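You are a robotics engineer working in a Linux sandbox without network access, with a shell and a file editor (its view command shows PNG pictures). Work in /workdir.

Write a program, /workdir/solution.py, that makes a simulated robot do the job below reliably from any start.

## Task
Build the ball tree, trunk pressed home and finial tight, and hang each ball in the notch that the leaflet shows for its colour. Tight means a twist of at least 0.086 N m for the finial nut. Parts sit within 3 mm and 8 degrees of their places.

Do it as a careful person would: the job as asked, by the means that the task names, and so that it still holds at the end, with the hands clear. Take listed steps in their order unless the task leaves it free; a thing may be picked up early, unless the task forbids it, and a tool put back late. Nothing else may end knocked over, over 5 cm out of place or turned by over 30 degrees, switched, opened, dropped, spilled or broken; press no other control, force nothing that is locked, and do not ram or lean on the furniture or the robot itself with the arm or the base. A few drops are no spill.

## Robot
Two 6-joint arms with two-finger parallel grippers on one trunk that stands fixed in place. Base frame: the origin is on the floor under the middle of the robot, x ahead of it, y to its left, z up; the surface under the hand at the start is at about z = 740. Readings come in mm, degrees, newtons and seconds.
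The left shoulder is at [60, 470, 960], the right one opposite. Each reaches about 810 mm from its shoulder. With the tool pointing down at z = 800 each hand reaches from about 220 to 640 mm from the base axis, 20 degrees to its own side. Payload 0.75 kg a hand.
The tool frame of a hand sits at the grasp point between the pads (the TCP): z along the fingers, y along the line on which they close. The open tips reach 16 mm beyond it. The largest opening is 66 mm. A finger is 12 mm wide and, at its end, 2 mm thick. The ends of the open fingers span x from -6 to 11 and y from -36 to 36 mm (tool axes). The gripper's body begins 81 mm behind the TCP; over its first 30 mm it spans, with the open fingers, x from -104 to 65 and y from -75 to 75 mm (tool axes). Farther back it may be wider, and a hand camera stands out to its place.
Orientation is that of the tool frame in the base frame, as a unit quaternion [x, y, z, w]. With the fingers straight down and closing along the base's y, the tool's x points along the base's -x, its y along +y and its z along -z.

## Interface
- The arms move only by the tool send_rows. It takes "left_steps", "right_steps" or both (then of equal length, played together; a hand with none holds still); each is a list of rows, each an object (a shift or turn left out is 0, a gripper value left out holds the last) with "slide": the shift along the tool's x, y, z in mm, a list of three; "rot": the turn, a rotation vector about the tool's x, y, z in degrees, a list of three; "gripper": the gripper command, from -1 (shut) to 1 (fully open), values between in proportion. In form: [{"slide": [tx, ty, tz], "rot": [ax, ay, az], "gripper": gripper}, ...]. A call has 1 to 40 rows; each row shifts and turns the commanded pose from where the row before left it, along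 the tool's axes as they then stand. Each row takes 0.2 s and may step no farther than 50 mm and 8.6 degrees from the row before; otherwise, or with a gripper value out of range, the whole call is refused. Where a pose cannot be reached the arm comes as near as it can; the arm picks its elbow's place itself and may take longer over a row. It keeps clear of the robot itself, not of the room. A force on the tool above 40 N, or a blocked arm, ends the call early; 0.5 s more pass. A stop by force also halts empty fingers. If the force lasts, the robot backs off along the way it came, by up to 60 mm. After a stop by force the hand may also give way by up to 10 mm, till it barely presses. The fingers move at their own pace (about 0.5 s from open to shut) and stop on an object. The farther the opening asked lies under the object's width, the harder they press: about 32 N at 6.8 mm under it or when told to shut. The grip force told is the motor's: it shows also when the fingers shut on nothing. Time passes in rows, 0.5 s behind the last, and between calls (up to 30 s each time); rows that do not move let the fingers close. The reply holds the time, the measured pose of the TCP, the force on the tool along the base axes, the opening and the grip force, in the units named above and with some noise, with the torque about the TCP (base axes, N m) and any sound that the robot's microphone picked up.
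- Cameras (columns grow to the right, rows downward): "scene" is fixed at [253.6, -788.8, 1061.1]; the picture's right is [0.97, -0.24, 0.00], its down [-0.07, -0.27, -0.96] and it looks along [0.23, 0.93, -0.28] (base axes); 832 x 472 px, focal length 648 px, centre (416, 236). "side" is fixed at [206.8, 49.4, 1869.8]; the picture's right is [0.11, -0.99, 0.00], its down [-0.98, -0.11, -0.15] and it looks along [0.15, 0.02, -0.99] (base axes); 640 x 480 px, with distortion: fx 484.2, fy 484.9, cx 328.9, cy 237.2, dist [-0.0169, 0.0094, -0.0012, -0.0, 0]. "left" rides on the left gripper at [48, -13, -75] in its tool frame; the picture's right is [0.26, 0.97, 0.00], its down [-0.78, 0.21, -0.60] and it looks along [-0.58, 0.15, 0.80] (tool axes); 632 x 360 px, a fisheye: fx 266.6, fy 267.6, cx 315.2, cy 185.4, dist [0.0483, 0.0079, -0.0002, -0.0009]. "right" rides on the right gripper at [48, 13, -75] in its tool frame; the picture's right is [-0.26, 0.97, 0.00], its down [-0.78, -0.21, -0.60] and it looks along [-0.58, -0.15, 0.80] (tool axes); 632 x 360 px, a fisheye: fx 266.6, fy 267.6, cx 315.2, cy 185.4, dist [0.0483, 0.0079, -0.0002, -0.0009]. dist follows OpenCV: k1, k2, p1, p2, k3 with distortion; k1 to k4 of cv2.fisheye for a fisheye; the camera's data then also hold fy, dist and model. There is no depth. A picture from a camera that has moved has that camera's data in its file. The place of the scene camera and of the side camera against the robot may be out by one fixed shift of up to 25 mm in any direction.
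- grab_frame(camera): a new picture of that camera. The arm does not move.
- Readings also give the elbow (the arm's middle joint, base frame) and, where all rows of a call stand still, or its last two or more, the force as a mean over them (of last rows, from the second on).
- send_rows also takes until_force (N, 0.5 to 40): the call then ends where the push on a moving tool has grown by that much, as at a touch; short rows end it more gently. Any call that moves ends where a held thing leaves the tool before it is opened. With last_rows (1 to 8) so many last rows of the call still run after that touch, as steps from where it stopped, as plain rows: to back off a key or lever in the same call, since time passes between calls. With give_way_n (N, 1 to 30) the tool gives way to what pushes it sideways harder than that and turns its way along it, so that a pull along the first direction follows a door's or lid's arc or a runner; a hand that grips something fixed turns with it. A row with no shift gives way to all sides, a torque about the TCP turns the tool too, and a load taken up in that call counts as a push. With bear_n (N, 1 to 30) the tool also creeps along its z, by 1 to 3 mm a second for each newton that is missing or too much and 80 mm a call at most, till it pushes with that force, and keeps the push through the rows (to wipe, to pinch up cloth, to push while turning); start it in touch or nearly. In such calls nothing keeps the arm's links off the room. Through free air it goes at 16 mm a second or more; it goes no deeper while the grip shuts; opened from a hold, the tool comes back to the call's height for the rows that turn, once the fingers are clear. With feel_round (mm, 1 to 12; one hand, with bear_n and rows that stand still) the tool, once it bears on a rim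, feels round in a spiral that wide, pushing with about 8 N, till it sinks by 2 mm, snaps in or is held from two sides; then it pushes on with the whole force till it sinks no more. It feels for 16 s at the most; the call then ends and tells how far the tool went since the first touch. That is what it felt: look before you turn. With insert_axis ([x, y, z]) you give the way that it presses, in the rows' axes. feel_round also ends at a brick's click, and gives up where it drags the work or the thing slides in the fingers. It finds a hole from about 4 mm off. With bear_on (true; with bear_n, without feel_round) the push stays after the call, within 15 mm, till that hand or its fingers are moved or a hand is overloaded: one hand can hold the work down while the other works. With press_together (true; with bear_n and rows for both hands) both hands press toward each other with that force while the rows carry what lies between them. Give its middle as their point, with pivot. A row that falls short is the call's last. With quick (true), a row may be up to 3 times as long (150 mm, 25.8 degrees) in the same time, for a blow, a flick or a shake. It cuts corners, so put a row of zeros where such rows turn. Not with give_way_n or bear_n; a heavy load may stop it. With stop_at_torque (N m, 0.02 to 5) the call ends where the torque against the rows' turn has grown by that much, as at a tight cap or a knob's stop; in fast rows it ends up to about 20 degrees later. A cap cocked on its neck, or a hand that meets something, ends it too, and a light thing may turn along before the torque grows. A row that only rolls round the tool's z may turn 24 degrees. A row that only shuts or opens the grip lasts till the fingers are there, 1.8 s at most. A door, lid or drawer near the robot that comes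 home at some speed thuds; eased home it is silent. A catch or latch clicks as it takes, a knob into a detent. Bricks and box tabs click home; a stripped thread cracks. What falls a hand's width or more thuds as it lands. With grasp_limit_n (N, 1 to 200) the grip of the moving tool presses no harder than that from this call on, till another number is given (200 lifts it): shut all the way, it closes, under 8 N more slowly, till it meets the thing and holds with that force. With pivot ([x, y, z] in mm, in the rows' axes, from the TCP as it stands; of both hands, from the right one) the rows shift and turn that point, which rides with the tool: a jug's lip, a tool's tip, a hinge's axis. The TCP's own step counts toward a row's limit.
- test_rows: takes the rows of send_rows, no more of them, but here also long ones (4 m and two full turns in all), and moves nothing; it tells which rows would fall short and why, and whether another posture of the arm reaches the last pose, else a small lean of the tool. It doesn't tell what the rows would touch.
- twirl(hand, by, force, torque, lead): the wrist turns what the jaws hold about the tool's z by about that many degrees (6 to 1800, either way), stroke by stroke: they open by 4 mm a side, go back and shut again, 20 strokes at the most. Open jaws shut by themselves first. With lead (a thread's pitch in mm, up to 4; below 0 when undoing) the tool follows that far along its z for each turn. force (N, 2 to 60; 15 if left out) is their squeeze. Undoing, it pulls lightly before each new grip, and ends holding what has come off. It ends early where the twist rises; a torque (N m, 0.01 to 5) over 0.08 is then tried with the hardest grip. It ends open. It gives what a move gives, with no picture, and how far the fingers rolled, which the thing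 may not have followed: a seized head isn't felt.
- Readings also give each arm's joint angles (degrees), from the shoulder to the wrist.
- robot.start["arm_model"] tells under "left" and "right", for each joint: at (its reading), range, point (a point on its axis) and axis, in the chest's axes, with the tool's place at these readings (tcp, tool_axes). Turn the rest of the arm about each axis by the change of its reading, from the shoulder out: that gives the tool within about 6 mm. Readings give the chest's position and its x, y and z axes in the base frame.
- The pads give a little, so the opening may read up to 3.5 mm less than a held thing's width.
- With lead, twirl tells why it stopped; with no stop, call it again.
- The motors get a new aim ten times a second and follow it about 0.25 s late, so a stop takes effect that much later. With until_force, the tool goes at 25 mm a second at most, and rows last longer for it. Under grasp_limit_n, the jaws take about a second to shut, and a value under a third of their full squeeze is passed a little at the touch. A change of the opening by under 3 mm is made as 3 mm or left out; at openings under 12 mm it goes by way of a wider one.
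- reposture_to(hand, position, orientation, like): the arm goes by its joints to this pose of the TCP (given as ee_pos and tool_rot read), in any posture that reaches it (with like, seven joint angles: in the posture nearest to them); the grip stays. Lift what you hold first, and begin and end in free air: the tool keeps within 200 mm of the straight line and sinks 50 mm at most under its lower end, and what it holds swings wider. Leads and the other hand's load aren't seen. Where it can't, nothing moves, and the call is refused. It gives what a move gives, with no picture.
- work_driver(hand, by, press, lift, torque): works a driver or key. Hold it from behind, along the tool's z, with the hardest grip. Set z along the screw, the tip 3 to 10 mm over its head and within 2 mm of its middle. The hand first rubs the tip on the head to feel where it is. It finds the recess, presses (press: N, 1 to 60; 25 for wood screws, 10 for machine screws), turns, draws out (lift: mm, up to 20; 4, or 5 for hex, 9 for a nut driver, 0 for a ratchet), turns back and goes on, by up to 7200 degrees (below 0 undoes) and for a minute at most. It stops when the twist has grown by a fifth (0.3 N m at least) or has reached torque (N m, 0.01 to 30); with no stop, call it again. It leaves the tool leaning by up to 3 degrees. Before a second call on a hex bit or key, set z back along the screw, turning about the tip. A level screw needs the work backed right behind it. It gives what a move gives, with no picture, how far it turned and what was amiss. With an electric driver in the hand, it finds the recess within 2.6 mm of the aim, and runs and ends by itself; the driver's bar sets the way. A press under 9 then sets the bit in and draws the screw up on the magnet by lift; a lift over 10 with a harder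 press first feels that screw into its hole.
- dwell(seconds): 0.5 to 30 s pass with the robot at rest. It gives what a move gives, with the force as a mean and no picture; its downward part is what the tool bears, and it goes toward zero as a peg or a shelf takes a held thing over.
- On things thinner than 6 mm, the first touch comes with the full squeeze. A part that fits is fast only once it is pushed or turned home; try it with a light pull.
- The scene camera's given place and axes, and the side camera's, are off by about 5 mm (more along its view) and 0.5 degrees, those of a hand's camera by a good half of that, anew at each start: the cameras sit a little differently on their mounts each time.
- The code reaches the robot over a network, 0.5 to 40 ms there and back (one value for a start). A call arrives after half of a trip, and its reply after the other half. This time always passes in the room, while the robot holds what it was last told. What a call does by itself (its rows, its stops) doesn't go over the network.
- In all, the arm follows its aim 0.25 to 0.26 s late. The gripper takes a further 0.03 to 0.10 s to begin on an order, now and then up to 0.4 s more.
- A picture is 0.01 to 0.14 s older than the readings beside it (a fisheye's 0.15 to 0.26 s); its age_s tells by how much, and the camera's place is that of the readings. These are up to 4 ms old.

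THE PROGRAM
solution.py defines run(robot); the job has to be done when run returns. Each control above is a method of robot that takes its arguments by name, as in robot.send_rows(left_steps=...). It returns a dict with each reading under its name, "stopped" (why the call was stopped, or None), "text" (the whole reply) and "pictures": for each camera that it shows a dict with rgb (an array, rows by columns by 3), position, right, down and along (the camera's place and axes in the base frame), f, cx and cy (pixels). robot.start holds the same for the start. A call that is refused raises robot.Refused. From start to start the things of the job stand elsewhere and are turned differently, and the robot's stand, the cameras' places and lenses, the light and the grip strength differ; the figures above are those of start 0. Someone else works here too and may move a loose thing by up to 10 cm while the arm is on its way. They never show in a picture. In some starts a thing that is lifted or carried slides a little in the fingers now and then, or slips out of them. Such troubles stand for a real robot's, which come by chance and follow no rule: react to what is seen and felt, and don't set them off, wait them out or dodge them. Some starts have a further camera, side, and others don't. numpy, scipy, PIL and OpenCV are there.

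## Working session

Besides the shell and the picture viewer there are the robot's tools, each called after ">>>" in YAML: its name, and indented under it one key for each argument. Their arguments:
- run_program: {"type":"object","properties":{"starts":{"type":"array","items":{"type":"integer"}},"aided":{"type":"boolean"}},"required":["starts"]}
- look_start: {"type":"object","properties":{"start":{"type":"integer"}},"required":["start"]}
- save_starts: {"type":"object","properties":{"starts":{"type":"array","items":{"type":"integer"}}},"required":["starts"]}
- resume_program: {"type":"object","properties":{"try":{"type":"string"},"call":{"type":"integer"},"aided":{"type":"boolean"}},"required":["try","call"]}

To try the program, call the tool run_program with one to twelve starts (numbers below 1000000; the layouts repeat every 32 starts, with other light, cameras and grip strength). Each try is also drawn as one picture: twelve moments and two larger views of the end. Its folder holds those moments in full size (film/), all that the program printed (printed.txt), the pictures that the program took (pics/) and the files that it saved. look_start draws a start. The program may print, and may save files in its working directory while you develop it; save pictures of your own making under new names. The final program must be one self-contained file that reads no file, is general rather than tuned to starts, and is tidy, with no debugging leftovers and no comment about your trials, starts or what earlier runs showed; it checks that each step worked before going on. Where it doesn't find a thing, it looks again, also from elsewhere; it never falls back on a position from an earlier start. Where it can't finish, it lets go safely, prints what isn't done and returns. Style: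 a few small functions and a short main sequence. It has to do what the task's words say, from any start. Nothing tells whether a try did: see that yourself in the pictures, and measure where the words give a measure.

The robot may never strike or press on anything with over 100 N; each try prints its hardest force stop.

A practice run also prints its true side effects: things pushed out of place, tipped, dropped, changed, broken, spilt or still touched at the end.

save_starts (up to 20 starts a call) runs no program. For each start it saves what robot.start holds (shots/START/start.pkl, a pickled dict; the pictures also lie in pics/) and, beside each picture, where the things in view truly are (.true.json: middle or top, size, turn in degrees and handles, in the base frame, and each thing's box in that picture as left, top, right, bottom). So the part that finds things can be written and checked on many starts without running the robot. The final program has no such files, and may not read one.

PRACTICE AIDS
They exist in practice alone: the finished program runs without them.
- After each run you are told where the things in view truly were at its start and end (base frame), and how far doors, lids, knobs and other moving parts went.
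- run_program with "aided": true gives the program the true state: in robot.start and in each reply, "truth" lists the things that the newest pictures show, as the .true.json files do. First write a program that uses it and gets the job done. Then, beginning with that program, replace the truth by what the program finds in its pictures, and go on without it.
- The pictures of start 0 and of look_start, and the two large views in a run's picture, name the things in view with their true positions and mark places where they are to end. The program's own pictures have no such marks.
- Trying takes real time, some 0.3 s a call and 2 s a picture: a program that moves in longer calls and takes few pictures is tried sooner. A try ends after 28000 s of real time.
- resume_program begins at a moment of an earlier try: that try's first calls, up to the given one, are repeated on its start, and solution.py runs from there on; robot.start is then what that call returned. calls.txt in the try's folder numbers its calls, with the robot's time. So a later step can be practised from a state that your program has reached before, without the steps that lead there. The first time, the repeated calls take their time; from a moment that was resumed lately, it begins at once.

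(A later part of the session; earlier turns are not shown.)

```bash
cd /workdir; cat src/30_outlines.py src/32_fit.py src/35_things.py
```

```text
# ---------------------------------------------------------------- outlines of the parts
# An outline is an array with a row for each point: place, tangent, outward direction and kind of edge.

WOOD, HOLE, BRASS, ANY = range(4)
BASE_HIGH, BOARD_HIGH, BLOCK_HIGH, HUB_HIGH, BEAD_HIGH = 28, 20, 26, 14, 32
TENON, COLLAR, SHANK_TOP, STUD_TOP = 20, 96, 186, 199
BALL, RING, RING_BORE, RING_UP, TAIL = 21, 15, 13.3, 40, 29
BOARD_HOLES = np.array([[x, y, 0] for x in (-102, -34, 34, 102) for y in (-36, 36)])
NUT_PROFILE = [(12, 0), (13.5, 3), (13.5, 13), (12.3, 21), (7.5, 29), (.5, 35)]


def outline(points, tangent, outward, kind):
    shape = points.shape
    return np.c_[points, np.broadcast_to(tangent, shape), np.broadcast_to(outward, shape), np.full(shape[0], kind)]


def moved(rows, pose):
    return np.c_[placed(pose, rows[:, :3]), rows[:, 3:6] @ pose[:3, :3].T, rows[:, 6:9] @ pose[:3, :3].T, rows[:, 9]]


def segment(a, b, outward, kind, step):
    n = max(2, int(norm(b - a) / step))
    return outline(a + np.outer(np.arange(1, n + 1) / (n + 1), b - a), unit(b - a), outward, kind)


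def circle(centre, radius, kind, n):
    out = spokes(n)
    return outline(centre + out * radius, np.cross(Z, out), -out if kind == HOLE else out, kind)


def square_hole(z, half):
    return np.concatenate([segment(Z * z + half * (a - b), Z * z + half * (a + b), -a, HOLE, 1.2)
                           for a, b in ((X, Y), (Y, X), (-X, Y), (-Y, X))])


def box(low, high, eye, step):
    corners = np.array([low, high], float)
    seen = np.array([eye < corners[0], eye > corners[1]])
    rows = [np.zeros((0, 10))]
    for k, u, v in itertools.product(range(3), (0, 1), (0, 1)):
        i, j = (k + 1) % 3, (k + 2) % 3
        if seen[u, i] != seen[v, j]:
            ends, out = corners.copy(), np.zeros(3)
            ends[:, i], ends[:, j], out[i], out[j] = corners[u, i], corners[v, j], 2 * u - 1, 2 * v - 1
            rows.append(segment(*ends, out, WOOD, step))
    return np.concatenate(rows)


def lathe(profile, eye, kind=WOOD, n=48, step=2):
    """The silhouette of a convex turned shape; its profile lists (radius, height) from the bottom up."""
    rz = np.array([(0, profile[0][1]), *profile, (0, profile[-1][1])], float)
    normal = unit(np.diff(rz, axis=0)[:, ::-1] * [1, -1])
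    out, rows = spokes(n), []
    seen = normal[:, :1] * (out @ eye - rz[:-1, :1]) + normal[:, 1:] * (eye[2] - rz[:-1, 1:]) > 0
    for i in range(1, len(rz) - 1):
        rim, mean = out[seen[i - 1] != seen[i]], normal[i - 1] + normal[i]
        rows.append(outline(rim * rz[i, 0] + Z * rz[i, 1], np.cross(Z, rim), rim * mean[0] + Z * mean[1], kind))
        c = (rz[i, 0] - normal[i, 1] * (eye[2] - rz[i, 1]) / (normal[i, 0] + 1e-9)) / (norm(eye[:2]) + 1e-9)
        for sign in (-1, 1) if abs(c) < 1 and i < len(rz) - 2 else ():
            e = axis(about(Z, heading(eye) + sign * np.degrees(np.arccos(c))), 0)
            ends = np.outer(rz[i:i + 2, 0], e) + np.outer(rz[i:i + 2, 1], Z)
            rows.append(segment(*ends, e * normal[i, 0] + Z * normal[i, 1], kind, step))
    return np.concatenate(rows)


def sphere(centre, radius, eye, n=48):
    axes, k = frame(eye - centre, [.3, .9, .1]), min(radius / norm(eye - centre), .99)
    out, sight = placed(axes, spokes(n)), axis(axes, 2)
    return outline(centre + radius * (out * np.sqrt(1 - k * k) + sight * k), np.cross(sight, out), out, ANY)


def behind_sphere(points, centre, radius, eye):
    way = unit(points - eye)
    along = way @ (centre - eye)
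    return (norm(eye + way * along[:, None] - centre) < radius) & (along < norm(points - eye))


def base_outline(eye):
    """Origin: the mouth of the socket."""
    return np.concatenate([lathe([(70, -24), (70, -3), (67, 0)], eye, n=96), square_hole(0, 7.2)])


def board_outline(eye):
    """Origin: the middle of the top."""
    return np.concatenate([box([-135, -66, -BOARD_HIGH], [135, 66, 0], eye, 6)]
                          + [circle(hole, 10.8, HOLE, 16) for hole in BOARD_HOLES])


def block_outline(eye):
    """Origin: the middle of the top."""
    return box([-45, -45, -BLOCK_HIGH], [45, 45, 0], eye, 3)


def trunk_outline(eye):
    """Origin: the shoulder above the tenon."""
    return np.concatenate([lathe([(12, 0), (12, COLLAR)], eye, n=24, step=3),
                           box([-5, -5, COLLAR], [5, 5, SHANK_TOP - 1.5], eye, 2.5),
                           lathe([(3, SHANK_TOP), (3, STUD_TOP)], eye, ANY, n=12)])


def arm_outline(eye):
    """Origin: the middle of the hub. The bar runs along x."""
    rows = [box([-13, -13, -7], [13, 13, 7], eye, 1.5), square_hole(7 * np.sign(eye[2]), 5.5)]
    for sign, (a, b) in itertools.product((-1, 1), ((20, 62), (78, 114), (130, 140))):
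        piece = box([min(sign * a, sign * b), -3, -7], [max(sign * a, sign * b), 3, 5], eye, 4)
        rows.append(piece[(abs(piece[:, 3]) > .5) | (abs(piece[:, 0]) > 139)])
    return np.concatenate(rows)


def bead_outline(eye):
    """Origin: the middle."""
    ball, top = sphere(0 * Z, 20.3, eye), BEAD_HIGH / 2 * np.sign(eye[2])
    face = [circle(Z * top, 12.5, WOOD, 32), square_hole(top, 5.5)] if abs(eye[2]) > 25 else []
    return np.concatenate([ball[abs(ball[:, 2]) < BEAD_HIGH / 2]] + face)


def nut_outline(eye):
    """Origin: the middle. The tip points along z."""
    return lathe([(r, z - 14) for r, z in NUT_PROFILE], eye)


def ring_outline(eye):
    """Origin: the middle of the ring, whose axis is x. The ball lies along -z."""
    out = np.roll(spokes(32), 1, axis=1)
    out = out[out[:, 2] > -.9]
    tangent, rows = np.cross(X, out), []
    across = unit(np.cross(tangent, out * RING - eye))
    for way in (across, -across):
        radius = np.where((way * out).sum(1) > 0, RING, RING_BORE)
        rows.append(outline(out * radius[:, None] + X * 2.2 * np.sign(way[:, :1]), tangent, way, BRASS))
    rows = np.concatenate(rows)
    return rows[~behind_sphere(rows[:, :3], -Z * RING_UP, BALL + 1, eye)]


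def ball_outline(eye):
    return np.concatenate([ring_outline(eye), sphere(-Z * RING_UP, BALL, eye)])


def fingertips_outline(_):
    """Origin: the TCP of the open hand."""
    rows = []
    for side in (-1, 1):
        a, b, c, d = np.array([[-1.55, 33, 17.4], [8.9, 33, 17.4], [-12.1, 35.7, -14.6], [15, 48.1, -14.6]]) * [1, side, 1]
        rows += [segment(a, c, Y * side + .3 * X, HOLE, 2.4), segment(b, d, -Y * side - X, HOLE, 2.6),
                 segment(a, b, -Z, HOLE, 1.3)]
    return np.concatenate(rows)


# ---------------------------------------------------------------- fitting outlines to pictures

def find_edges(view, rows, reach):
    """Seeks an edge across each outline point: normals, pixels found, their weights, and what is in sight."""
    points, kind = rows[:, :3], rows[:, 9:]
    uv = view.project(points)
    side = np.cross(rows[:, 3:6], points - view.eye)
    side = unit(side * np.sign((side * rows[:, 6:9]).sum(1))[:, None])
    tangent = unit(view.project(points + .2 * rows[:, 3:6]) - uv)
    normal = tangent[:, ::-1] * [1, -1]
    normal *= np.sign(((view.project(points + .2 * side) - uv) * normal).sum(1))[:, None]
    steps = np.arange(-reach - 1.5, reach + 1.6, .5)
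    line = uv[:, None] + normal[:, None] * steps[:, None]
    profile = sum(sample(view.channels, line + tangent[:, None] * k) for k in (-1, 0, 1)) / 3
    light, red, green = np.moveaxis(profile[:, :-4] - profile[:, 4:], 2, 0) / (profile[..., 0].mean(1)[:, None] + 15)
    size = np.sqrt(light ** 2 + red ** 2 + 2 * green ** 2)
    edge = np.select([kind == WOOD, kind == HOLE, kind == BRASS],
                     [np.maximum(red, 0) + .15 * size, light, .7 * red + green], size).clip(0)
    steps, hidden = steps[2:-2], sample(view.hidden, line[:, 2:-2], 1) > .1
    peak = np.pad((edge[:, 1:-1] >= edge[:, :-2]) & (edge[:, 1:-1] > edge[:, 2:]), ((0, 0), (1, 1)))
    merit = (peak & ~hidden) * (np.minimum(edge, .35) + .1 * edge) * (1 - .5 * (steps / (reach + .5)) ** 2)
    i, k = merit.argmax(1).clip(1, len(steps) - 2), np.arange(len(uv))
    a, b, c = edge[k, i - 1], edge[k, i], edge[k, i + 1]
    offset = steps[i] + .5 * np.clip(.5 * (a - c) / (a - 2 * b + c - 1e-9), -.5, .5)
    seen = ~hidden[:, len(steps) // 2]
    return normal, uv + normal * offset[:, None], np.clip((b - .04) / .16, 0, 1) * (merit[k, i] > 0) * seen, seen


class Fit:
    """The pose near a guess at which an outline meets the edges in some views, and a score from 0 to 1.

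    The spread tells how far the guess may be out: mm along, then degrees about the base's axes.
    """

    def __init__(self, views, shape, guess, spread, reaches=(8, 5, 3, 2, 2)):
        prior, change = np.diag(1 / np.array(spread, float) ** 2), np.zeros(6)
        self.pose = guess
        for reach in reaches:
            slope, error, weight, seen = map(np.concatenate, zip(*[self.measure(v, shape, reach) for v in views]))
            step = np.zeros(6)
            for scale in (reach / 2, reach / 3, reach / 4, reach / 4):
                trust = weight / (1 + ((error - slope @ step) / scale) ** 2) ** 2 / max(.5, scale) ** 2
                step = np.linalg.solve(slope.T @ (slope * trust[:, None]) + prior,
                                       slope.T @ (trust * error) - prior @ change)
            change += step
            self.pose = put_at(turn(change[3:]) @ guess, at(guess) + change[:3])
        self.good = weight * (abs(error - slope @ step) < 1 + .3 * (len(views) > 1))
        self.seen = seen.mean()
        self.score = self.good.sum() / max(seen.sum(), .25 * len(seen))

    def measure(self, view, shape, reach):
        own = shape(placed(inverse(self.pose), view.eye))
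        rows = moved(own, self.pose)
        normal, found, weight, seen = find_edges(view, rows, reach)
        self.edges = own[:, :3], normal, found
        uv = view.project(rows[:, :3])
        slope = np.stack([((view.project(rows[:, :3] + .1 * e) - uv) * normal).sum(1) / .1 for e in (X, Y, Z)], 1)
        slope = np.c_[slope, np.radians(np.cross(rows[:, :3] - at(self.pose), slope))]
        return slope, ((found - uv) * normal).sum(1), weight, seen


# ---------------------------------------------------------------- the things

def brick(low, high, step=6):
    ticks = [np.linspace(a, b, int((b - a) / step) + 2) for a, b in zip(low, high)]
    return np.stack(np.meshgrid(*ticks), -1).reshape(-1, 3)


def turned(profile, step=5):
    """Points on a turned shape whose profile lists (radius, height)."""
    rz = np.concatenate([np.linspace(a, b, int(norm(np.subtract(b, a)) / step) + 2)
                         for a, b in zip(profile, profile[1:])])
    return np.unique(np.concatenate([spokes(int(r * 6.3 / step) + 1) * r + Z * z for r, z in rz]), axis=0)


def globe(radius):
    return turned(spokes(24)[:13, 1::-1] * radius)


class Kind:
    """What things of one sort have in common.

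    The body holds points on the surface. Loose on the table, the middle is at the given level, and the thing is in
    one of its postures, turned by one of its yaws. A fit that reaches the mark is believed.
    """

    def __init__(self, name, shape, body, level, postures=np.eye(4), yaws=(0,), middle=0 * Z, colour="wood", mark=.55):
        self.name, self.shape, self.body, self.level, self.middle = name, shape, body, level, middle
        self.postures, self.yaws, self.colour, self.mark = product(postures), yaws, colour, mark

    def posed(self, place, turns):
        return shift(place) @ turns @ shift(-self.middle)


THIRDS = about(Z, [0, 30, 60])
RING_POINTS = np.roll(spokes(24), 1, axis=1) * (RING + RING_BORE) / 2
BALL_BODY = np.r_[globe(BALL) - Z * RING_UP, RING_POINTS + 2 * X, RING_POINTS - 2 * X, np.outer([22, 66, 69], -Z)]
BALL_POSTURES = np.r_[about(Z, range(0, 180, 10)),
                      product(about(Z, range(0, 360, 8)), about(Y, [10, 20, 82, 90, 98, 104, 110]), about(Z, range(0, 180, 15)))]
TRUNK_BODY = np.r_[brick([-7, -7, -TENON], [7, 7, 0]), turned([(12, 0), (12, COLLAR), (6, COLLAR)]),
                   brick([-5, -5, COLLAR], [5, 5, SHANK_TOP]), turned([(3, SHANK_TOP), (3, STUD_TOP)])]

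BASE = Kind("base", base_outline, turned([(0, 0), (70, 0), (70, -BASE_HIGH)]), BASE_HIGH, THIRDS)
BOARD = Kind("board", board_outline, brick([-135, -66, -BOARD_HIGH], [135, 66, 0], 8), BOARD_HIGH, yaws=range(0, 180, 3))
BLOCK = Kind("block", block_outline, brick([-45, -45, -BLOCK_HIGH], [45, 45, 0], 8), BLOCK_HIGH, yaws=range(0, 90, 4))
TRUNK = Kind("trunk", trunk_outline, TRUNK_BODY, 12, about(Y, 90) @ THIRDS, range(0, 360, 3), 50 * Z, mark=.45)
ARM = Kind("arm", arm_outline, np.r_[brick([-140, -3, -7], [140, 3, 5], 7), brick([-13, -13, -7], [13, 13, 7])], 7,
           yaws=range(0, 180, 2), mark=.45)
BEAD = Kind("bead", bead_outline, globe(20.3).clip([-21, -21, -16], [21, 21, 16]), 16, THIRDS, colour="green")
NUT = Kind("finial", nut_outline, turned([(0, 0)] + NUT_PROFILE) - 14 * Z, 14,
           np.r_[[np.eye(4)], product(about(Z, range(0, 360, 30)), about(Y, 98))])
BALLS = {colour: Kind(colour + " ball", ball_outline, BALL_BODY, 28, BALL_POSTURES, middle=-Z * RING_UP, colour=colour,
                      mark=.42) for colour in ("red", "blue", "cream", "yellow")}
BALL_KINDS, SUPPORTS = list(BALLS.values()), [BASE, BOARD, BLOCK]


class Thing:
    """A thing with its pose. It moves with its holder, which is another thing or a hand."""

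    def __init__(self, kind, pose):
        self.kind, self.holder, self.local, self.parts = kind, None, pose, []
        self.seat = None

    @property
    def pose(self):
        return self.local if self.holder is None else self.holder.pose @ self.local

    @pose.setter
    def pose(self, pose):
        self.local = pose if self.holder is None else inverse(self.holder.pose) @ pose

    def give_to(self, holder):
        pose = self.pose
        if self.holder:
            self.holder.parts.remove(self)
        if holder:
            holder.parts.append(self)
        self.holder, self.pose = holder, pose

    @property
    def family(self):
        return [self] + [member for part in self.parts for member in part.family]

    @property
    def points(self):
        return placed(self.pose, self.kind.body)

    @property
    def bulk(self):
        """A few hundred points on the thing and on all that it holds, in its own frame."""
        points = placed(inverse(self.pose), np.concatenate([member.points for member in self.family]))
        return points[::len(points) // 300 + 1]

    @property
    def middle(self):
        return placed(self.pose, self.kind.middle)

    @property
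    def tilt(self):
        return angle(axis(self.pose, 2), Z)


class Room:
    """Tells how far points are from the floor, the robot's trunk and two sets of obstacles."""

    PLATFORM = np.array([185, 900])
    DOUBT = 5

    def __init__(self, rough=(), exact=(), floor=TABLE):
        self.floor = floor
        self.sets = [(cKDTree(np.concatenate(points)), doubt)
                     for points, doubt in ((rough, self.DOUBT), (exact, 0)) if len(points)]

    def distance(self, points, limit=70):
        found = [points[..., 2] - self.floor, norm((points[..., ::2] - self.PLATFORM).clip(0)) - self.DOUBT]
        found += [tree.query(points, distance_upper_bound=limit)[0] - doubt for tree, doubt in self.sets]
        return np.min(found, 0)
```

```bash
cd /workdir; cat src/40_hand.py src/45_calibrate.py
```

```text
# ---------------------------------------------------------------- moving a hand

LENS_AXES = np.array([[-.2551, .9669, -.0004], [-.7754, -.2048, -.5973], [-.5776, -.1521, .802]]).T
FRICTION = np.array([.3, .62, .42, .1, .1, .25])
OPEN = 66.0
# Spheres (x, y, z, radius) that stand for a finger, counted from its inner face, and for the gripper's body.
FINGER = np.array([(x, r + z * (z < 0) / -9, z, r) for z, r, xs in (
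    (15, 1.5, (0, 7.5)), (9, 2.5, (-1, 7.5)), (1, 4, (-2, 3, 8)), (-9, 6.5, (-3, 8)), (-21, 9, (-6, 9)),
    (-34, 11, (-10, 2, 15)), (-47, 11, (-14, 2, 20)), (-60, 12, (-8, 12))) for x in xs])
BODY = np.array([(x, y, -83, 17) for x in (-11, 11) for y in range(-63, 64, 18)]
                + [(32, 11, -78, 15), (50, 11, -76, 21), (-12, -8, -112, 32), (-12, 8, -112, 32), (-55, 0, -118, 27)]
                + [(x, y, -112, 25) for x in (-85, -108) for y in (-11, 11)] + [(0, 0, -155, 44), (0, 0, -200, 44)])
FOREARM_SPHERES = np.array([(0, 0, z, 45) for z in range(0, 300, 45)])


class Hand:
    """An arm with its gripper and camera. Poses are true ones: the errors of the readings are taken out."""

    def __init__(self, robot, side):
        self.robot, self.side = robot, side
        self.mirror = np.array([1, -1 if side == "left" else 1, 1])
        self.lens = shift(self.mirror * [48.65, 12.47, -74.24]) @ frame(
            self.mirror * LENS_AXES[:, 2], self.mirror * LENS_AXES[:, 0] * self.mirror[1])
        self.errors = np.zeros(15)
        self.sag = np.zeros(6)
        self.parts, self.grips, self.parked = [], None, False
        self.read(robot.start)
        self.command = self.reading

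    @property
    def shoulder(self):
        return SHOULDER[self.side] + self.errors[6:9]

    @property
    def pose(self):
        return self.true_pose(self.q)

    @property
    def load(self):
        return self.parts[0] if self.parts else None

    def true_pose(self, q):
        return shift(self.shoulder) @ forward(q + self.errors[:6])

    def true_lens(self):
        return put_at(turn(self.errors[12:]) @ self.lens, at(self.lens) + self.errors[9:12])

    def joints(self, poses):
        return backward(shift(-self.shoulder) @ poses) - self.errors[:6]

    def slack(self, poses):
        """By how many degrees the joints stay within their limits."""
        q = self.joints(poses)
        return np.minimum(q - JOINT_LOW, JOINT_HIGH - q).min(-1)

    def bearing(self, point):
        return heading(point - self.shoulder)

    def range(self, point):
        return norm((point - self.shoulder) * FLAT)

    def clearance(self, poses, opening, room, spare=0, limit=25):
        """The least gap between the room and the arm. All but the fingers count as thicker by spare."""
        finger = FINGER + [0, opening / 2, 0, 0]
        elbow = shift(self.shoulder) @ elbow_pose(self.joints(poses) + self.errors[:6])
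        parts = ((poses, np.r_[finger, finger * [1, -1, 1, 1]], 0), (poses, BODY * np.r_[self.mirror, 1], spare),
                 (elbow, FOREARM_SPHERES, spare))
        return np.min([(room.distance(placed(pose, spheres[:, :3]), spheres[:, 3].max() + more + limit + room.DOUBT)
                        - spheres[:, 3] - more).min(-1) for pose, spheres, more in parts], 0).clip(None, limit)

    def read(self, reply):
        self.reading = shift(reply[self.side + "_ee_pos"] - SHOULDER[self.side])
        self.reading[:3, :3] = Rotation.from_quat(reply[self.side + "_tool_rot"]).as_matrix()
        self.q = backward(self.reading)
        self.width = reply[self.side + "_grip_width"]
        self.force = np.array(reply[self.side + "_contact_force"])
        self.twist = reply[self.side + "_torque"] @ axis(self.reading, 2)
        self.reply = reply

    def follows(self, q, command):
        """Where friction lets joints at q come to rest under a commanded pose."""
        aim = backward(command) + self.sag
        return np.clip(q, aim - FRICTION, aim + FRICTION)

    def send(self, commands, opening=None, free=True, **options):
        """Sends commanded poses as rows. Moves in free air refine what is known of the sag."""
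        poses, expected = [self.command], self.q
        for command in commands:
            poses += list(between(poses[-1], command, 48, 8.3))
            expected = self.follows(expected, command)
        steps = inverse(poses[:-1]) @ poses[1:]
        rows = [{"slide": at(step).tolist(), "rot": turn_vector(step).tolist()} for step in steps]
        if opening is not None:
            rows[0]["gripper"] = float(np.clip(2 * opening / OPEN - 1, -1, 1))
        for i in range(0, len(rows), 40):
            self.read(self.robot.send_rows(**{self.side + "_steps": rows[i:i + 40]}, **options))
            if self.reply["stopped"]:
                self.command = self.reading
                raise Trouble("the %s hand was %s" % (self.side, self.reply["stopped"]))
        self.command = poses[-1]
        if free:
            self.sag += .6 * np.clip(self.q - expected, -1.5, 1.5)

    def track(self, path, **options):
        """Follows joint readings, each commanded ahead by the friction that will hold it back."""
        q, way, commands = self.q, np.zeros(6), []
        for i, goal in enumerate(path):
            ahead = path[min(i + 2, len(path) - 1)] - q
            way = np.where(abs(ahead) > .12, np.sign(ahead), way)
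            commands.append(forward(goal - self.sag + way * FRICTION))
            q = goal
        self.send(commands + commands[-1:], **options)

    def line(self, *poses, step=20, **options):
        """Moves straight through the poses."""
        path = np.concatenate([between(a, b, step) for a, b in zip((self.pose,) + poses, poses)])
        if self.slack(path).min() < -3:
            raise Trouble("the %s hand cannot reach there" % self.side)
        self.track(self.joints(path), **options)

    def trim(self, goal, point=0 * Z, within=.7):
        """Brings a point of the tool to the goal by shifts alone, which are finer than turns."""
        for _ in range(4):
            if norm(placed(self.pose, point) - goal) < within:
                return
            command = self.command
            for _ in range(30):
                miss = goal - placed(self.true_pose(self.follows(self.q, command)), point)
                command = shift(.6 * miss) @ command
            self.send([*between(self.command, command, 3), command])

    def raised(self, q, height):
        """Joint readings like these that have the TCP at least about this high."""
        pose = self.true_pose(q)
        wrist = placed(pose, -Z * WRIST) - self.shoulder + Z * max(height - at(pose)[2], 0)
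        reach = min(norm(wrist * FLAT), np.sqrt(max(590 ** 2 - wrist[2] ** 2, 1)))
        arm = self.joints(shift(self.shoulder + unit(wrist * FLAT) * reach + Z * (wrist[2] + WRIST)))[:3]
        pitch = q[4] + (q[1:3] - arm[1:]).sum() * np.cos(np.radians(q[3]))
        return np.clip(np.r_[arm, q[3], pitch, q[5]], JOINT_LOW, JOINT_HIGH)

    def travel(self, goal, room, opening=None):
        """Goes to a pose by the lowest way that is free."""
        end, best = self.joints(goal), (-np.inf, None)
        self.parked = False
        for height in (0, 860, 900, 950, 1000, 1050, 1100, 1160, 1230):
            stops = [self.q, self.raised(self.q, height), self.raised(end, height), end]
            path = np.concatenate([np.linspace(a, b, int(max(abs(b - a) / [4, 3, 4, 7, 7, 7])) + 2)
                                   for a, b in zip(stops, stops[1:]) if abs(b - a).max() > .5] + [[end]])
            fine = np.insert(path, range(1, len(path)), (path[1:] + path[:-1]) / 2, 0)
            poses = self.true_pose(fine)
            gaps = self.clearance(poses, max(opening or 0, self.width), room)
            if self.load:
                gaps = np.minimum(gaps, room.distance(placed(poses @ self.load.local, self.load.bulk), 30).min(-1))
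            wanted = np.minimum(*[gaps[i] - 2 + .1 * norm(at(poses) - at(poses[i])) for i in (0, -1)]).clip(None, 22)
            best = max(best, ((gaps - wanted).min(), path), key=lambda option: option[0])
            if best[0] >= 0:
                break
        if best[0] < -12:
            raise Trouble("the %s hand finds no free way" % self.side)
        self.track(best[1], opening=opening)

    def grip(self, opening, force=200):
        self.send([self.command] * 3, opening, free=False, grasp_limit_n=force)

    def look(self):
        self.read(self.robot.dwell(seconds=.5))
        return View(self.robot.grab_frame(camera=self.side)["pictures"][self.side], self)

    def facing(self, target, turns, distance):
        """The poses with these orientations from which the camera sees the target between the fingers."""
        sight = unit([-.36, -self.mirror[1] * .12, .92])
        return shift(target) @ turns @ shift(-at(self.lens) - np.multiply.outer(distance, sight))

    def park(self, room):
        bearing = 15 if self.side == "left" else -10
        place = self.shoulder * FLAT + placed(about(Z, bearing), [260, 0, 1090])
        self.travel(put_at(downward(bearing), place), room)
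        self.parked = True

    def viewpoint(self, target, room, others=()):
        """A free pose near by that shows the target from the side, and not as the other views do."""
        turns = downward(self.bearing(target) + np.arange(0, 360, 20), (0, 15, 30, 45), (0, 60, -60))
        poses = np.concatenate([self.facing(target, turns, distance) for distance in (175, 215, 270)])
        poses = poses[self.slack(poses) > 3]
        sights = placed(poses, at(self.lens)) - target
        cost = (abs(self.joints(poses) - self.q) @ [.3, .3, .3, .1, .1, .1] + .4 * norm(sights)
                + abs(angle(sights, Z) - 38))
        for view in others:
            cost += 2 * np.maximum(45 - angle(sights, view.eye - target), 0)
        for i in np.argsort(cost)[:200]:
            line = target + np.outer(np.arange(60, 160, 10), unit(sights[i]))
            if self.clearance(poses[i], OPEN, room) > 22 and room.distance(line).min() > 2:
                return poses[i]
        raise Trouble("the %s hand gets no view of it" % self.side)


# ---------------------------------------------------------------- the errors of the readings

ERROR_SPREAD = np.r_[1, 1, 1, 3, 3, 3, [3] * 3, [3] * 3, [.3] * 3]


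def fingertip_sighting(view):
    view = copy.copy(view)
    view.hidden = 0 * view.hidden
    return view, None, Fit([view], fingertips_outline, view.tool, [3, 3, 3, .3, .3, .3], (16, 12, 8, 5, 3, 2, 2))


def calibrate(sightings):
    """Adjusts the hands' errors and the things' places until all sightings (view, thing, fit) agree.

    Returns the typical miss in pixels.
    """
    views = list(dict.fromkeys(view for view, _, _ in sightings))
    hands = list(dict.fromkeys(view.hand for view in views))
    guesses = {thing: thing.pose for _, thing, _ in sightings if thing}
    sightings = sightings + [fingertip_sighting(next(v for v in views if v.hand is hand)) for hand in hands]
    edges = [[part[fit.good > .5][::2] for part in fit.edges] for _, _, fit in sightings]

    def misses(values):
        errors, moves = np.split(values, [15 * len(hands)])
        for hand, part in zip(hands, errors.reshape(-1, 15)):
            hand.errors = part * ERROR_SPREAD
        for thing, (x, y, z, yaw) in zip(guesses, moves.reshape(-1, 4)):
            level = thing.kind.level + z * (8 if thing.kind in BALL_KINDS else .2)
            middle = placed(guesses[thing], thing.kind.middle) * FLAT + [30 * x, 30 * y, TABLE + level]
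            thing.pose = thing.kind.posed(middle, about(Z, 10 * yaw) @ put_at(guesses[thing], 0 * Z))
        for view in views + [view for view, thing, _ in sightings if not thing]:
            view.place()
        return [((view.project(placed(thing.pose if thing else view.tool, points)) - found) * normal).sum(1)
                / np.sqrt(len(points) + 1) for (view, thing, _), (points, normal, found) in zip(sightings, edges)]

    start = np.concatenate([hand.errors / ERROR_SPREAD for hand in hands] + [np.zeros(4 * len(guesses))])
    solved = least_squares(lambda v: np.r_[5 * np.concatenate(misses(v)), v], start, loss="soft_l1", max_nfev=12).x
    return np.median([norm(miss) for miss in misses(solved)])
```

```bash
cd /workdir; cat src/50_search.py src/55_scene.py
```

```text
# ---------------------------------------------------------------- finding things

CELL = 2.5
GRID = np.stack(np.meshgrid(np.arange(180, 920, CELL), np.arange(-620, 920, CELL), [TABLE], indexing="ij"), -1)[:, :, 0]


def learn_table_tones(hand, views):
    points = brick([300, -150, TABLE], [620, 550, TABLE], 10)
    tones = np.concatenate([sample(view.tones, view.project(points)) for view in views])
    hand.table_tones = np.median(tones[tones[:, 2] > np.percentile(tones[:, 2], 90) - .6], 0)


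def draw_hull(image, points):
    hull = cv2.convexHull(points.round().astype(np.int32))
    return cv2.polylines(cv2.fillConvexPoly(image, hull, 1), [hull], True, 1, 3)


def coverage(views, colour, points, known=()):
    """How much of a colour the views show at these points. What the known things hide counts as not seen."""
    total, weight = 0, 1e-3
    for view in views:
        hidden, uv, sight = view.hidden.copy(), view.project(points), view.eye - points
        for thing in known:
            draw_hull(hidden, view.project(thing.points))
        seen = (sample(hidden, uv, 1) == 0) * (sight[..., 2] * 300 / norm(sight) ** 2) ** 4
        total, weight = total + seen * sample(view.colours[colour], uv), weight + seen
    return (total / weight).astype(np.float32)


def stencil(kind, yaw):
    """A filter that is positive on a thing's footprint and negative on a rim around it."""
    points = placed(kind.posed(0 * Z, about(Z, yaw) @ kind.postures[0]), kind.body)[:, :2]
    cells = ((points - 1.5 * unit(points)) / CELL).round().astype(int)
    half = abs(cells).max() + 8
    inside = np.zeros((2 * half + 1,) * 2, np.float32)
    inside[tuple((cells + half).T)] = 1
    inside = cv2.morphologyEx(inside, cv2.MORPH_CLOSE, np.ones((5, 5)))
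    rim = cv2.dilate(inside, np.ones((11, 11))) - cv2.dilate(inside, np.ones((3, 3)))
    return inside / inside.sum() - rim / rim.sum()


def around(place, radius):
    return norm((GRID - place) * FLAT) < radius


def search(kind, views, allowed, known=()):
    """The place and yaw at which the views show a footprint best, within the allowed cells, and how well."""
    rows, columns = np.nonzero(allowed)
    margin = int(norm(kind.body - kind.middle).max() / CELL) + 6
    window = tuple(slice(max(k.min() - margin, 0), k.max() + margin) for k in (rows, columns))
    points = GRID[window] + Z * kind.level
    known = [thing for thing in known if thing.kind.colour == kind.colour or thing.kind not in SUPPORTS]
    cover = coverage(views, kind.colour, points, known)
    scores = np.array([cv2.filter2D(cover, -1, stencil(kind, yaw), borderType=cv2.BORDER_CONSTANT) * allowed[window]
                       for yaw in kind.yaws])
    k, i, j = np.unravel_index(scores.argmax(), scores.shape)
    return points[i, j], kind.yaws[k], scores.max()


def shows(view, thing):
    """The share of a thing that is in a view, if that is from near enough."""
    sight = view.eye - thing.middle
    return (sample(view.hidden, view.project(thing.points), 1) == 0).mean() * (norm(sight) < 520) * (angle(sight, Z) < 55)


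def best_views(views, point, count=3):
    """The views that show a point from nearest and most freely."""
    def merit(view):
        sight = view.eye - point
        return (sample(view.hidden, view.project(point + 25 * spokes(12)), 1) == 0).mean() * sight[2] / norm(sight) ** 2
    return sorted(views, key=merit)[-count:]


def sphere_centre(views, place):
    """The place near by at which a sphere has most table or wood just outside its rim and least inside."""
    places = place + brick([-13] * 3, [13] * 3, 2)
    merit = -.002 * norm(places - place)
    for view in views:
        out = placed(frame(view.eye - place, [.3, .9, .1]), spokes(32))
        ground = cv2.GaussianBlur(view.colours["table"] + view.colours["wood"], (0, 0), 1.2)
        for side in (-1, 1):
            merit += side * sample(ground, view.project(places[:, None] + out * (BALL + 2 * side))).mean(1)
    return at(Fit(views, lambda eye: sphere(0 * Z, BALL, eye), shift(places[merit.argmax()]), [3] * 6, (5, 3, 2)).pose)


def brass_on_ring(views, poses):
    """From 0 to 1: how well the rings of balls at these poses cover the brass in the views."""
    rings, merit = placed(poses, RING_POINTS), 0
    for view in views:
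        uv, sight = view.project(rings), placed(poses, -Z * RING_UP)[..., None, :] - view.eye
        unseen = (angle(rings - view.eye, sight) < np.degrees(BALL / norm(sight))) | (sample(view.hidden, uv, 1) > 0)
        brass, table = (cv2.GaussianBlur(view.colours[name], (0, 0), .8) for name in ("brass", "table"))
        glint = sample(table, view.project(placed(poses, .7 * RING_POINTS))) - sample(table, uv)
        merit += np.where(unseen, .3, np.maximum(sample(brass, uv), .7 * glint)).mean(-1)
    return merit / len(views) - (rings[..., 2].min(-1) < TABLE - 5)


def locate_ball(views, starts):
    merit, fits = brass_on_ring(views, starts), []
    for _ in range(6):
        start = starts[merit.argmax()]
        merit[(norm(at(starts) - at(start)) < 9) & (abs(axis(starts, 0) @ axis(start, 0)) > .97)] = -1
        fits.append(Fit(views, ball_outline, start, [3, 3, 3, 6, 6, 6], (4, 3, 2, 2)))
        edges = Fit(views, ring_outline, fits[-1].pose, [.1] * 6, (2,)).good.sum() / 58 / len(views)
        fits[-1].score = (edges + brass_on_ring(views, fits[-1].pose)) / 2
    return max(fits, key=lambda fit: fit.score)


def locate(kind, views, place, yaw=0):
    """The best fit of a loose thing whose middle is near the place, in whichever posture."""
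    spread, reaches = [7, 7, 2, .5, .5, 20 if len(kind.postures) > 1 else 4], (12, 8, 6, 4, 2, 2)
    if kind.colour != "wood":
        place, spread, reaches = sphere_centre(views, place), [1.5, 1.5, 1.5, 1, 1, 20], (5, 4, 3, 2, 2)
    starts = kind.posed(place, about(Z, yaw) @ kind.postures)
    if kind in BALL_KINDS:
        return locate_ball(views, starts)
    return max((Fit(views, kind.shape, start, spread, reaches) for start in starts), key=lambda fit: fit.score)


def table_top(views, known):
    """The cells of the table that are not under a large stranger such as the leaflet, and points on the walls."""
    bare = (coverage(views, "table", GRID) > .4).astype(np.uint8)
    _, _, stats, _ = cv2.connectedComponentsWithStats(cv2.erode(bare, np.ones((5, 5))))
    left, near, wide, deep, _ = stats[1 + stats[1:, 4].argmax()]
    for thing in known:
        draw_hull(bare, (thing.points - GRID[0, 0])[:, 1::-1] / CELL)
    top = np.zeros_like(bare)
    top[near:near + deep, left:left + wide] = cv2.morphologyEx(bare, cv2.MORPH_CLOSE, np.ones((35, 35)))[
        near:near + deep, left:left + wide]
    border = cv2.morphologyEx(top, cv2.MORPH_GRADIENT, np.ones((3, 3)))
    border[:near + 4], border[:, :left + 4] = 0, 0
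    feet = GRID[::3, ::3][border[::3, ::3] > 0]
    return cv2.erode(top, np.ones((3, 25))) > 0, np.concatenate([feet + (Z + .4 * X) * height for height in range(0, 420, 10)])


# ---------------------------------------------------------------- what is known of the table

# Views from above all things: x and y of the point looked at; turn from the bearing, lean and roll of the tool.
SURVEY = {"left": [(300, 620, -20, -10, 0), (560, 620, -10, 10, 0), (640, 400, 0, 20, 0), (430, 430, 60, 0, 30),
                   (280, 330, 0, -15, 0), (460, 250, -70, 25, 0), (460, 200, 0, 20, -70), (640, 150, 0, 25, 0),
                   (460, 150, -60, 0, -30), (440, 100, 50, 25, 0), (440, 100, 0, 20, 70), (300, 80, 0, -5, 0),
                   (420, -60, 0, 15, 0)],
          "right": [(280, -300, 0, -15, 0), (560, -300, 0, 10, 0), (420, -200, 60, 0, 30), (400, -150, 70, 25, 0),
                    (400, -100, 0, 20, 70), (600, -80, 0, 25, 0), (400, -80, -60, 0, -30), (400, -50, -50, 25, 0),
                    (400, -50, 0, 20, -70), (280, -60, 0, -5, 0), (440, 100, 0, 20, 0)]}
UNSEEN = Room([brick([200, -700, 955], [800, 900, 955], 15), brick([200, 750, 955], [800, 750, 1400], 15)])
PARTS = [ARM, ARM, BEAD, BEAD] + 2 * BALL_KINDS + [NUT]


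def survey_views(hand):
    views = []
    for x, y, swing, lean, roll in SURVEY[hand.side]:
        target = np.array([x, y, TABLE])
        poses = hand.facing(target, downward(hand.bearing(target) + swing, lean, roll), np.arange(300, 500, 15.0))
        poses = poses[(hand.slack(poses) > 2) & (hand.clearance(poses, OPEN, UNSEEN) > 20)]
        if len(poses):
            hand.travel(poses[0], UNSEEN)
            views.append(hand.look())
    learn_table_tones(hand, views)
    hand.park(UNSEEN)
    return views


class Scene:
    """The hands and the things, found in views from above. Those views also calibrate the hands."""

    def __init__(self, hands, views):
        self.hands, self.things, self.lost = hands, [], set()
        self.top = (GRID[..., 0] < 740) & (abs(GRID[..., 1] - 180) < 560)
        self.base, self.board = self.add(BASE, views), self.add(BOARD, views)
        calibrate([sighting for view in views for thing in self.things for sighting in self.glimpse(view, thing)])
        for view in views:
            view.place()
        self.block = self.add(BLOCK, views)
        self.trunk = Thing(TRUNK, self.block.pose)
        self.trunk.give_to(self.block)
        self.things.append(self.trunk)
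        self.top, self.walls = table_top(views, self.things)
        for kind in PARTS:
            self.add(kind, views)
        fits = [(view, thing, Fit([view], thing.kind.shape, thing.pose, [3, 3, 1, .5, .5, 2], (6, 4, 2, 2)))
                for view in views for thing in self.things if thing is not self.trunk and shows(view, thing) > .7]
        self.miss = calibrate([sighting for sighting in fits if sighting[2].score > .72])

    def add(self, kind, views):
        place, yaw, likeness = search(kind, views, self.top, self.things)
        if likeness < .25:
            raise Trouble("no %s is to be seen" % kind.name)
        self.things.append(Thing(kind, locate(kind, best_views(views, place), place, yaw).pose))
        return self.things[-1]

    def room(self, without=(), floor=TABLE, aim=None):
        """The obstacles. Those that are large, on the tree or aimed at are known exactly."""
        things = [thing for thing in self.things if thing not in without]
        exact = [thing for thing in things
                 if thing is aim or thing.kind in SUPPORTS or thing.holder and thing.kind not in BALL_KINDS]
        return Room([self.walls] + [thing.points for thing in things if thing not in exact],
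                    [thing.points for thing in exact], floor)

    @staticmethod
    def glimpse(view, thing):
        """A sighting of a thing in a view whose place is only roughly known, or none."""
        if shows(view, thing) < .6:
            return []
        place, yaw, _ = search(thing.kind, [view], around(thing.middle, 70))
        fit = locate(thing.kind, [view], place, yaw)
        fit = Fit([view], thing.kind.shape, fit.pose, [9, 9, 9, 3, 3, 3])
        period = 90 if thing.kind is BASE else 180
        laps = np.round(heading(axis(inverse(thing.pose) @ fit.pose, 0)) / period)
        fit = Fit([view], thing.kind.shape, fit.pose @ about(Z, -laps * period), [3, 3, 3, 1, 1, 1], (3, 2))
        return [(view, thing, fit)] if fit.score > .7 and fit.seen > .6 else []
```

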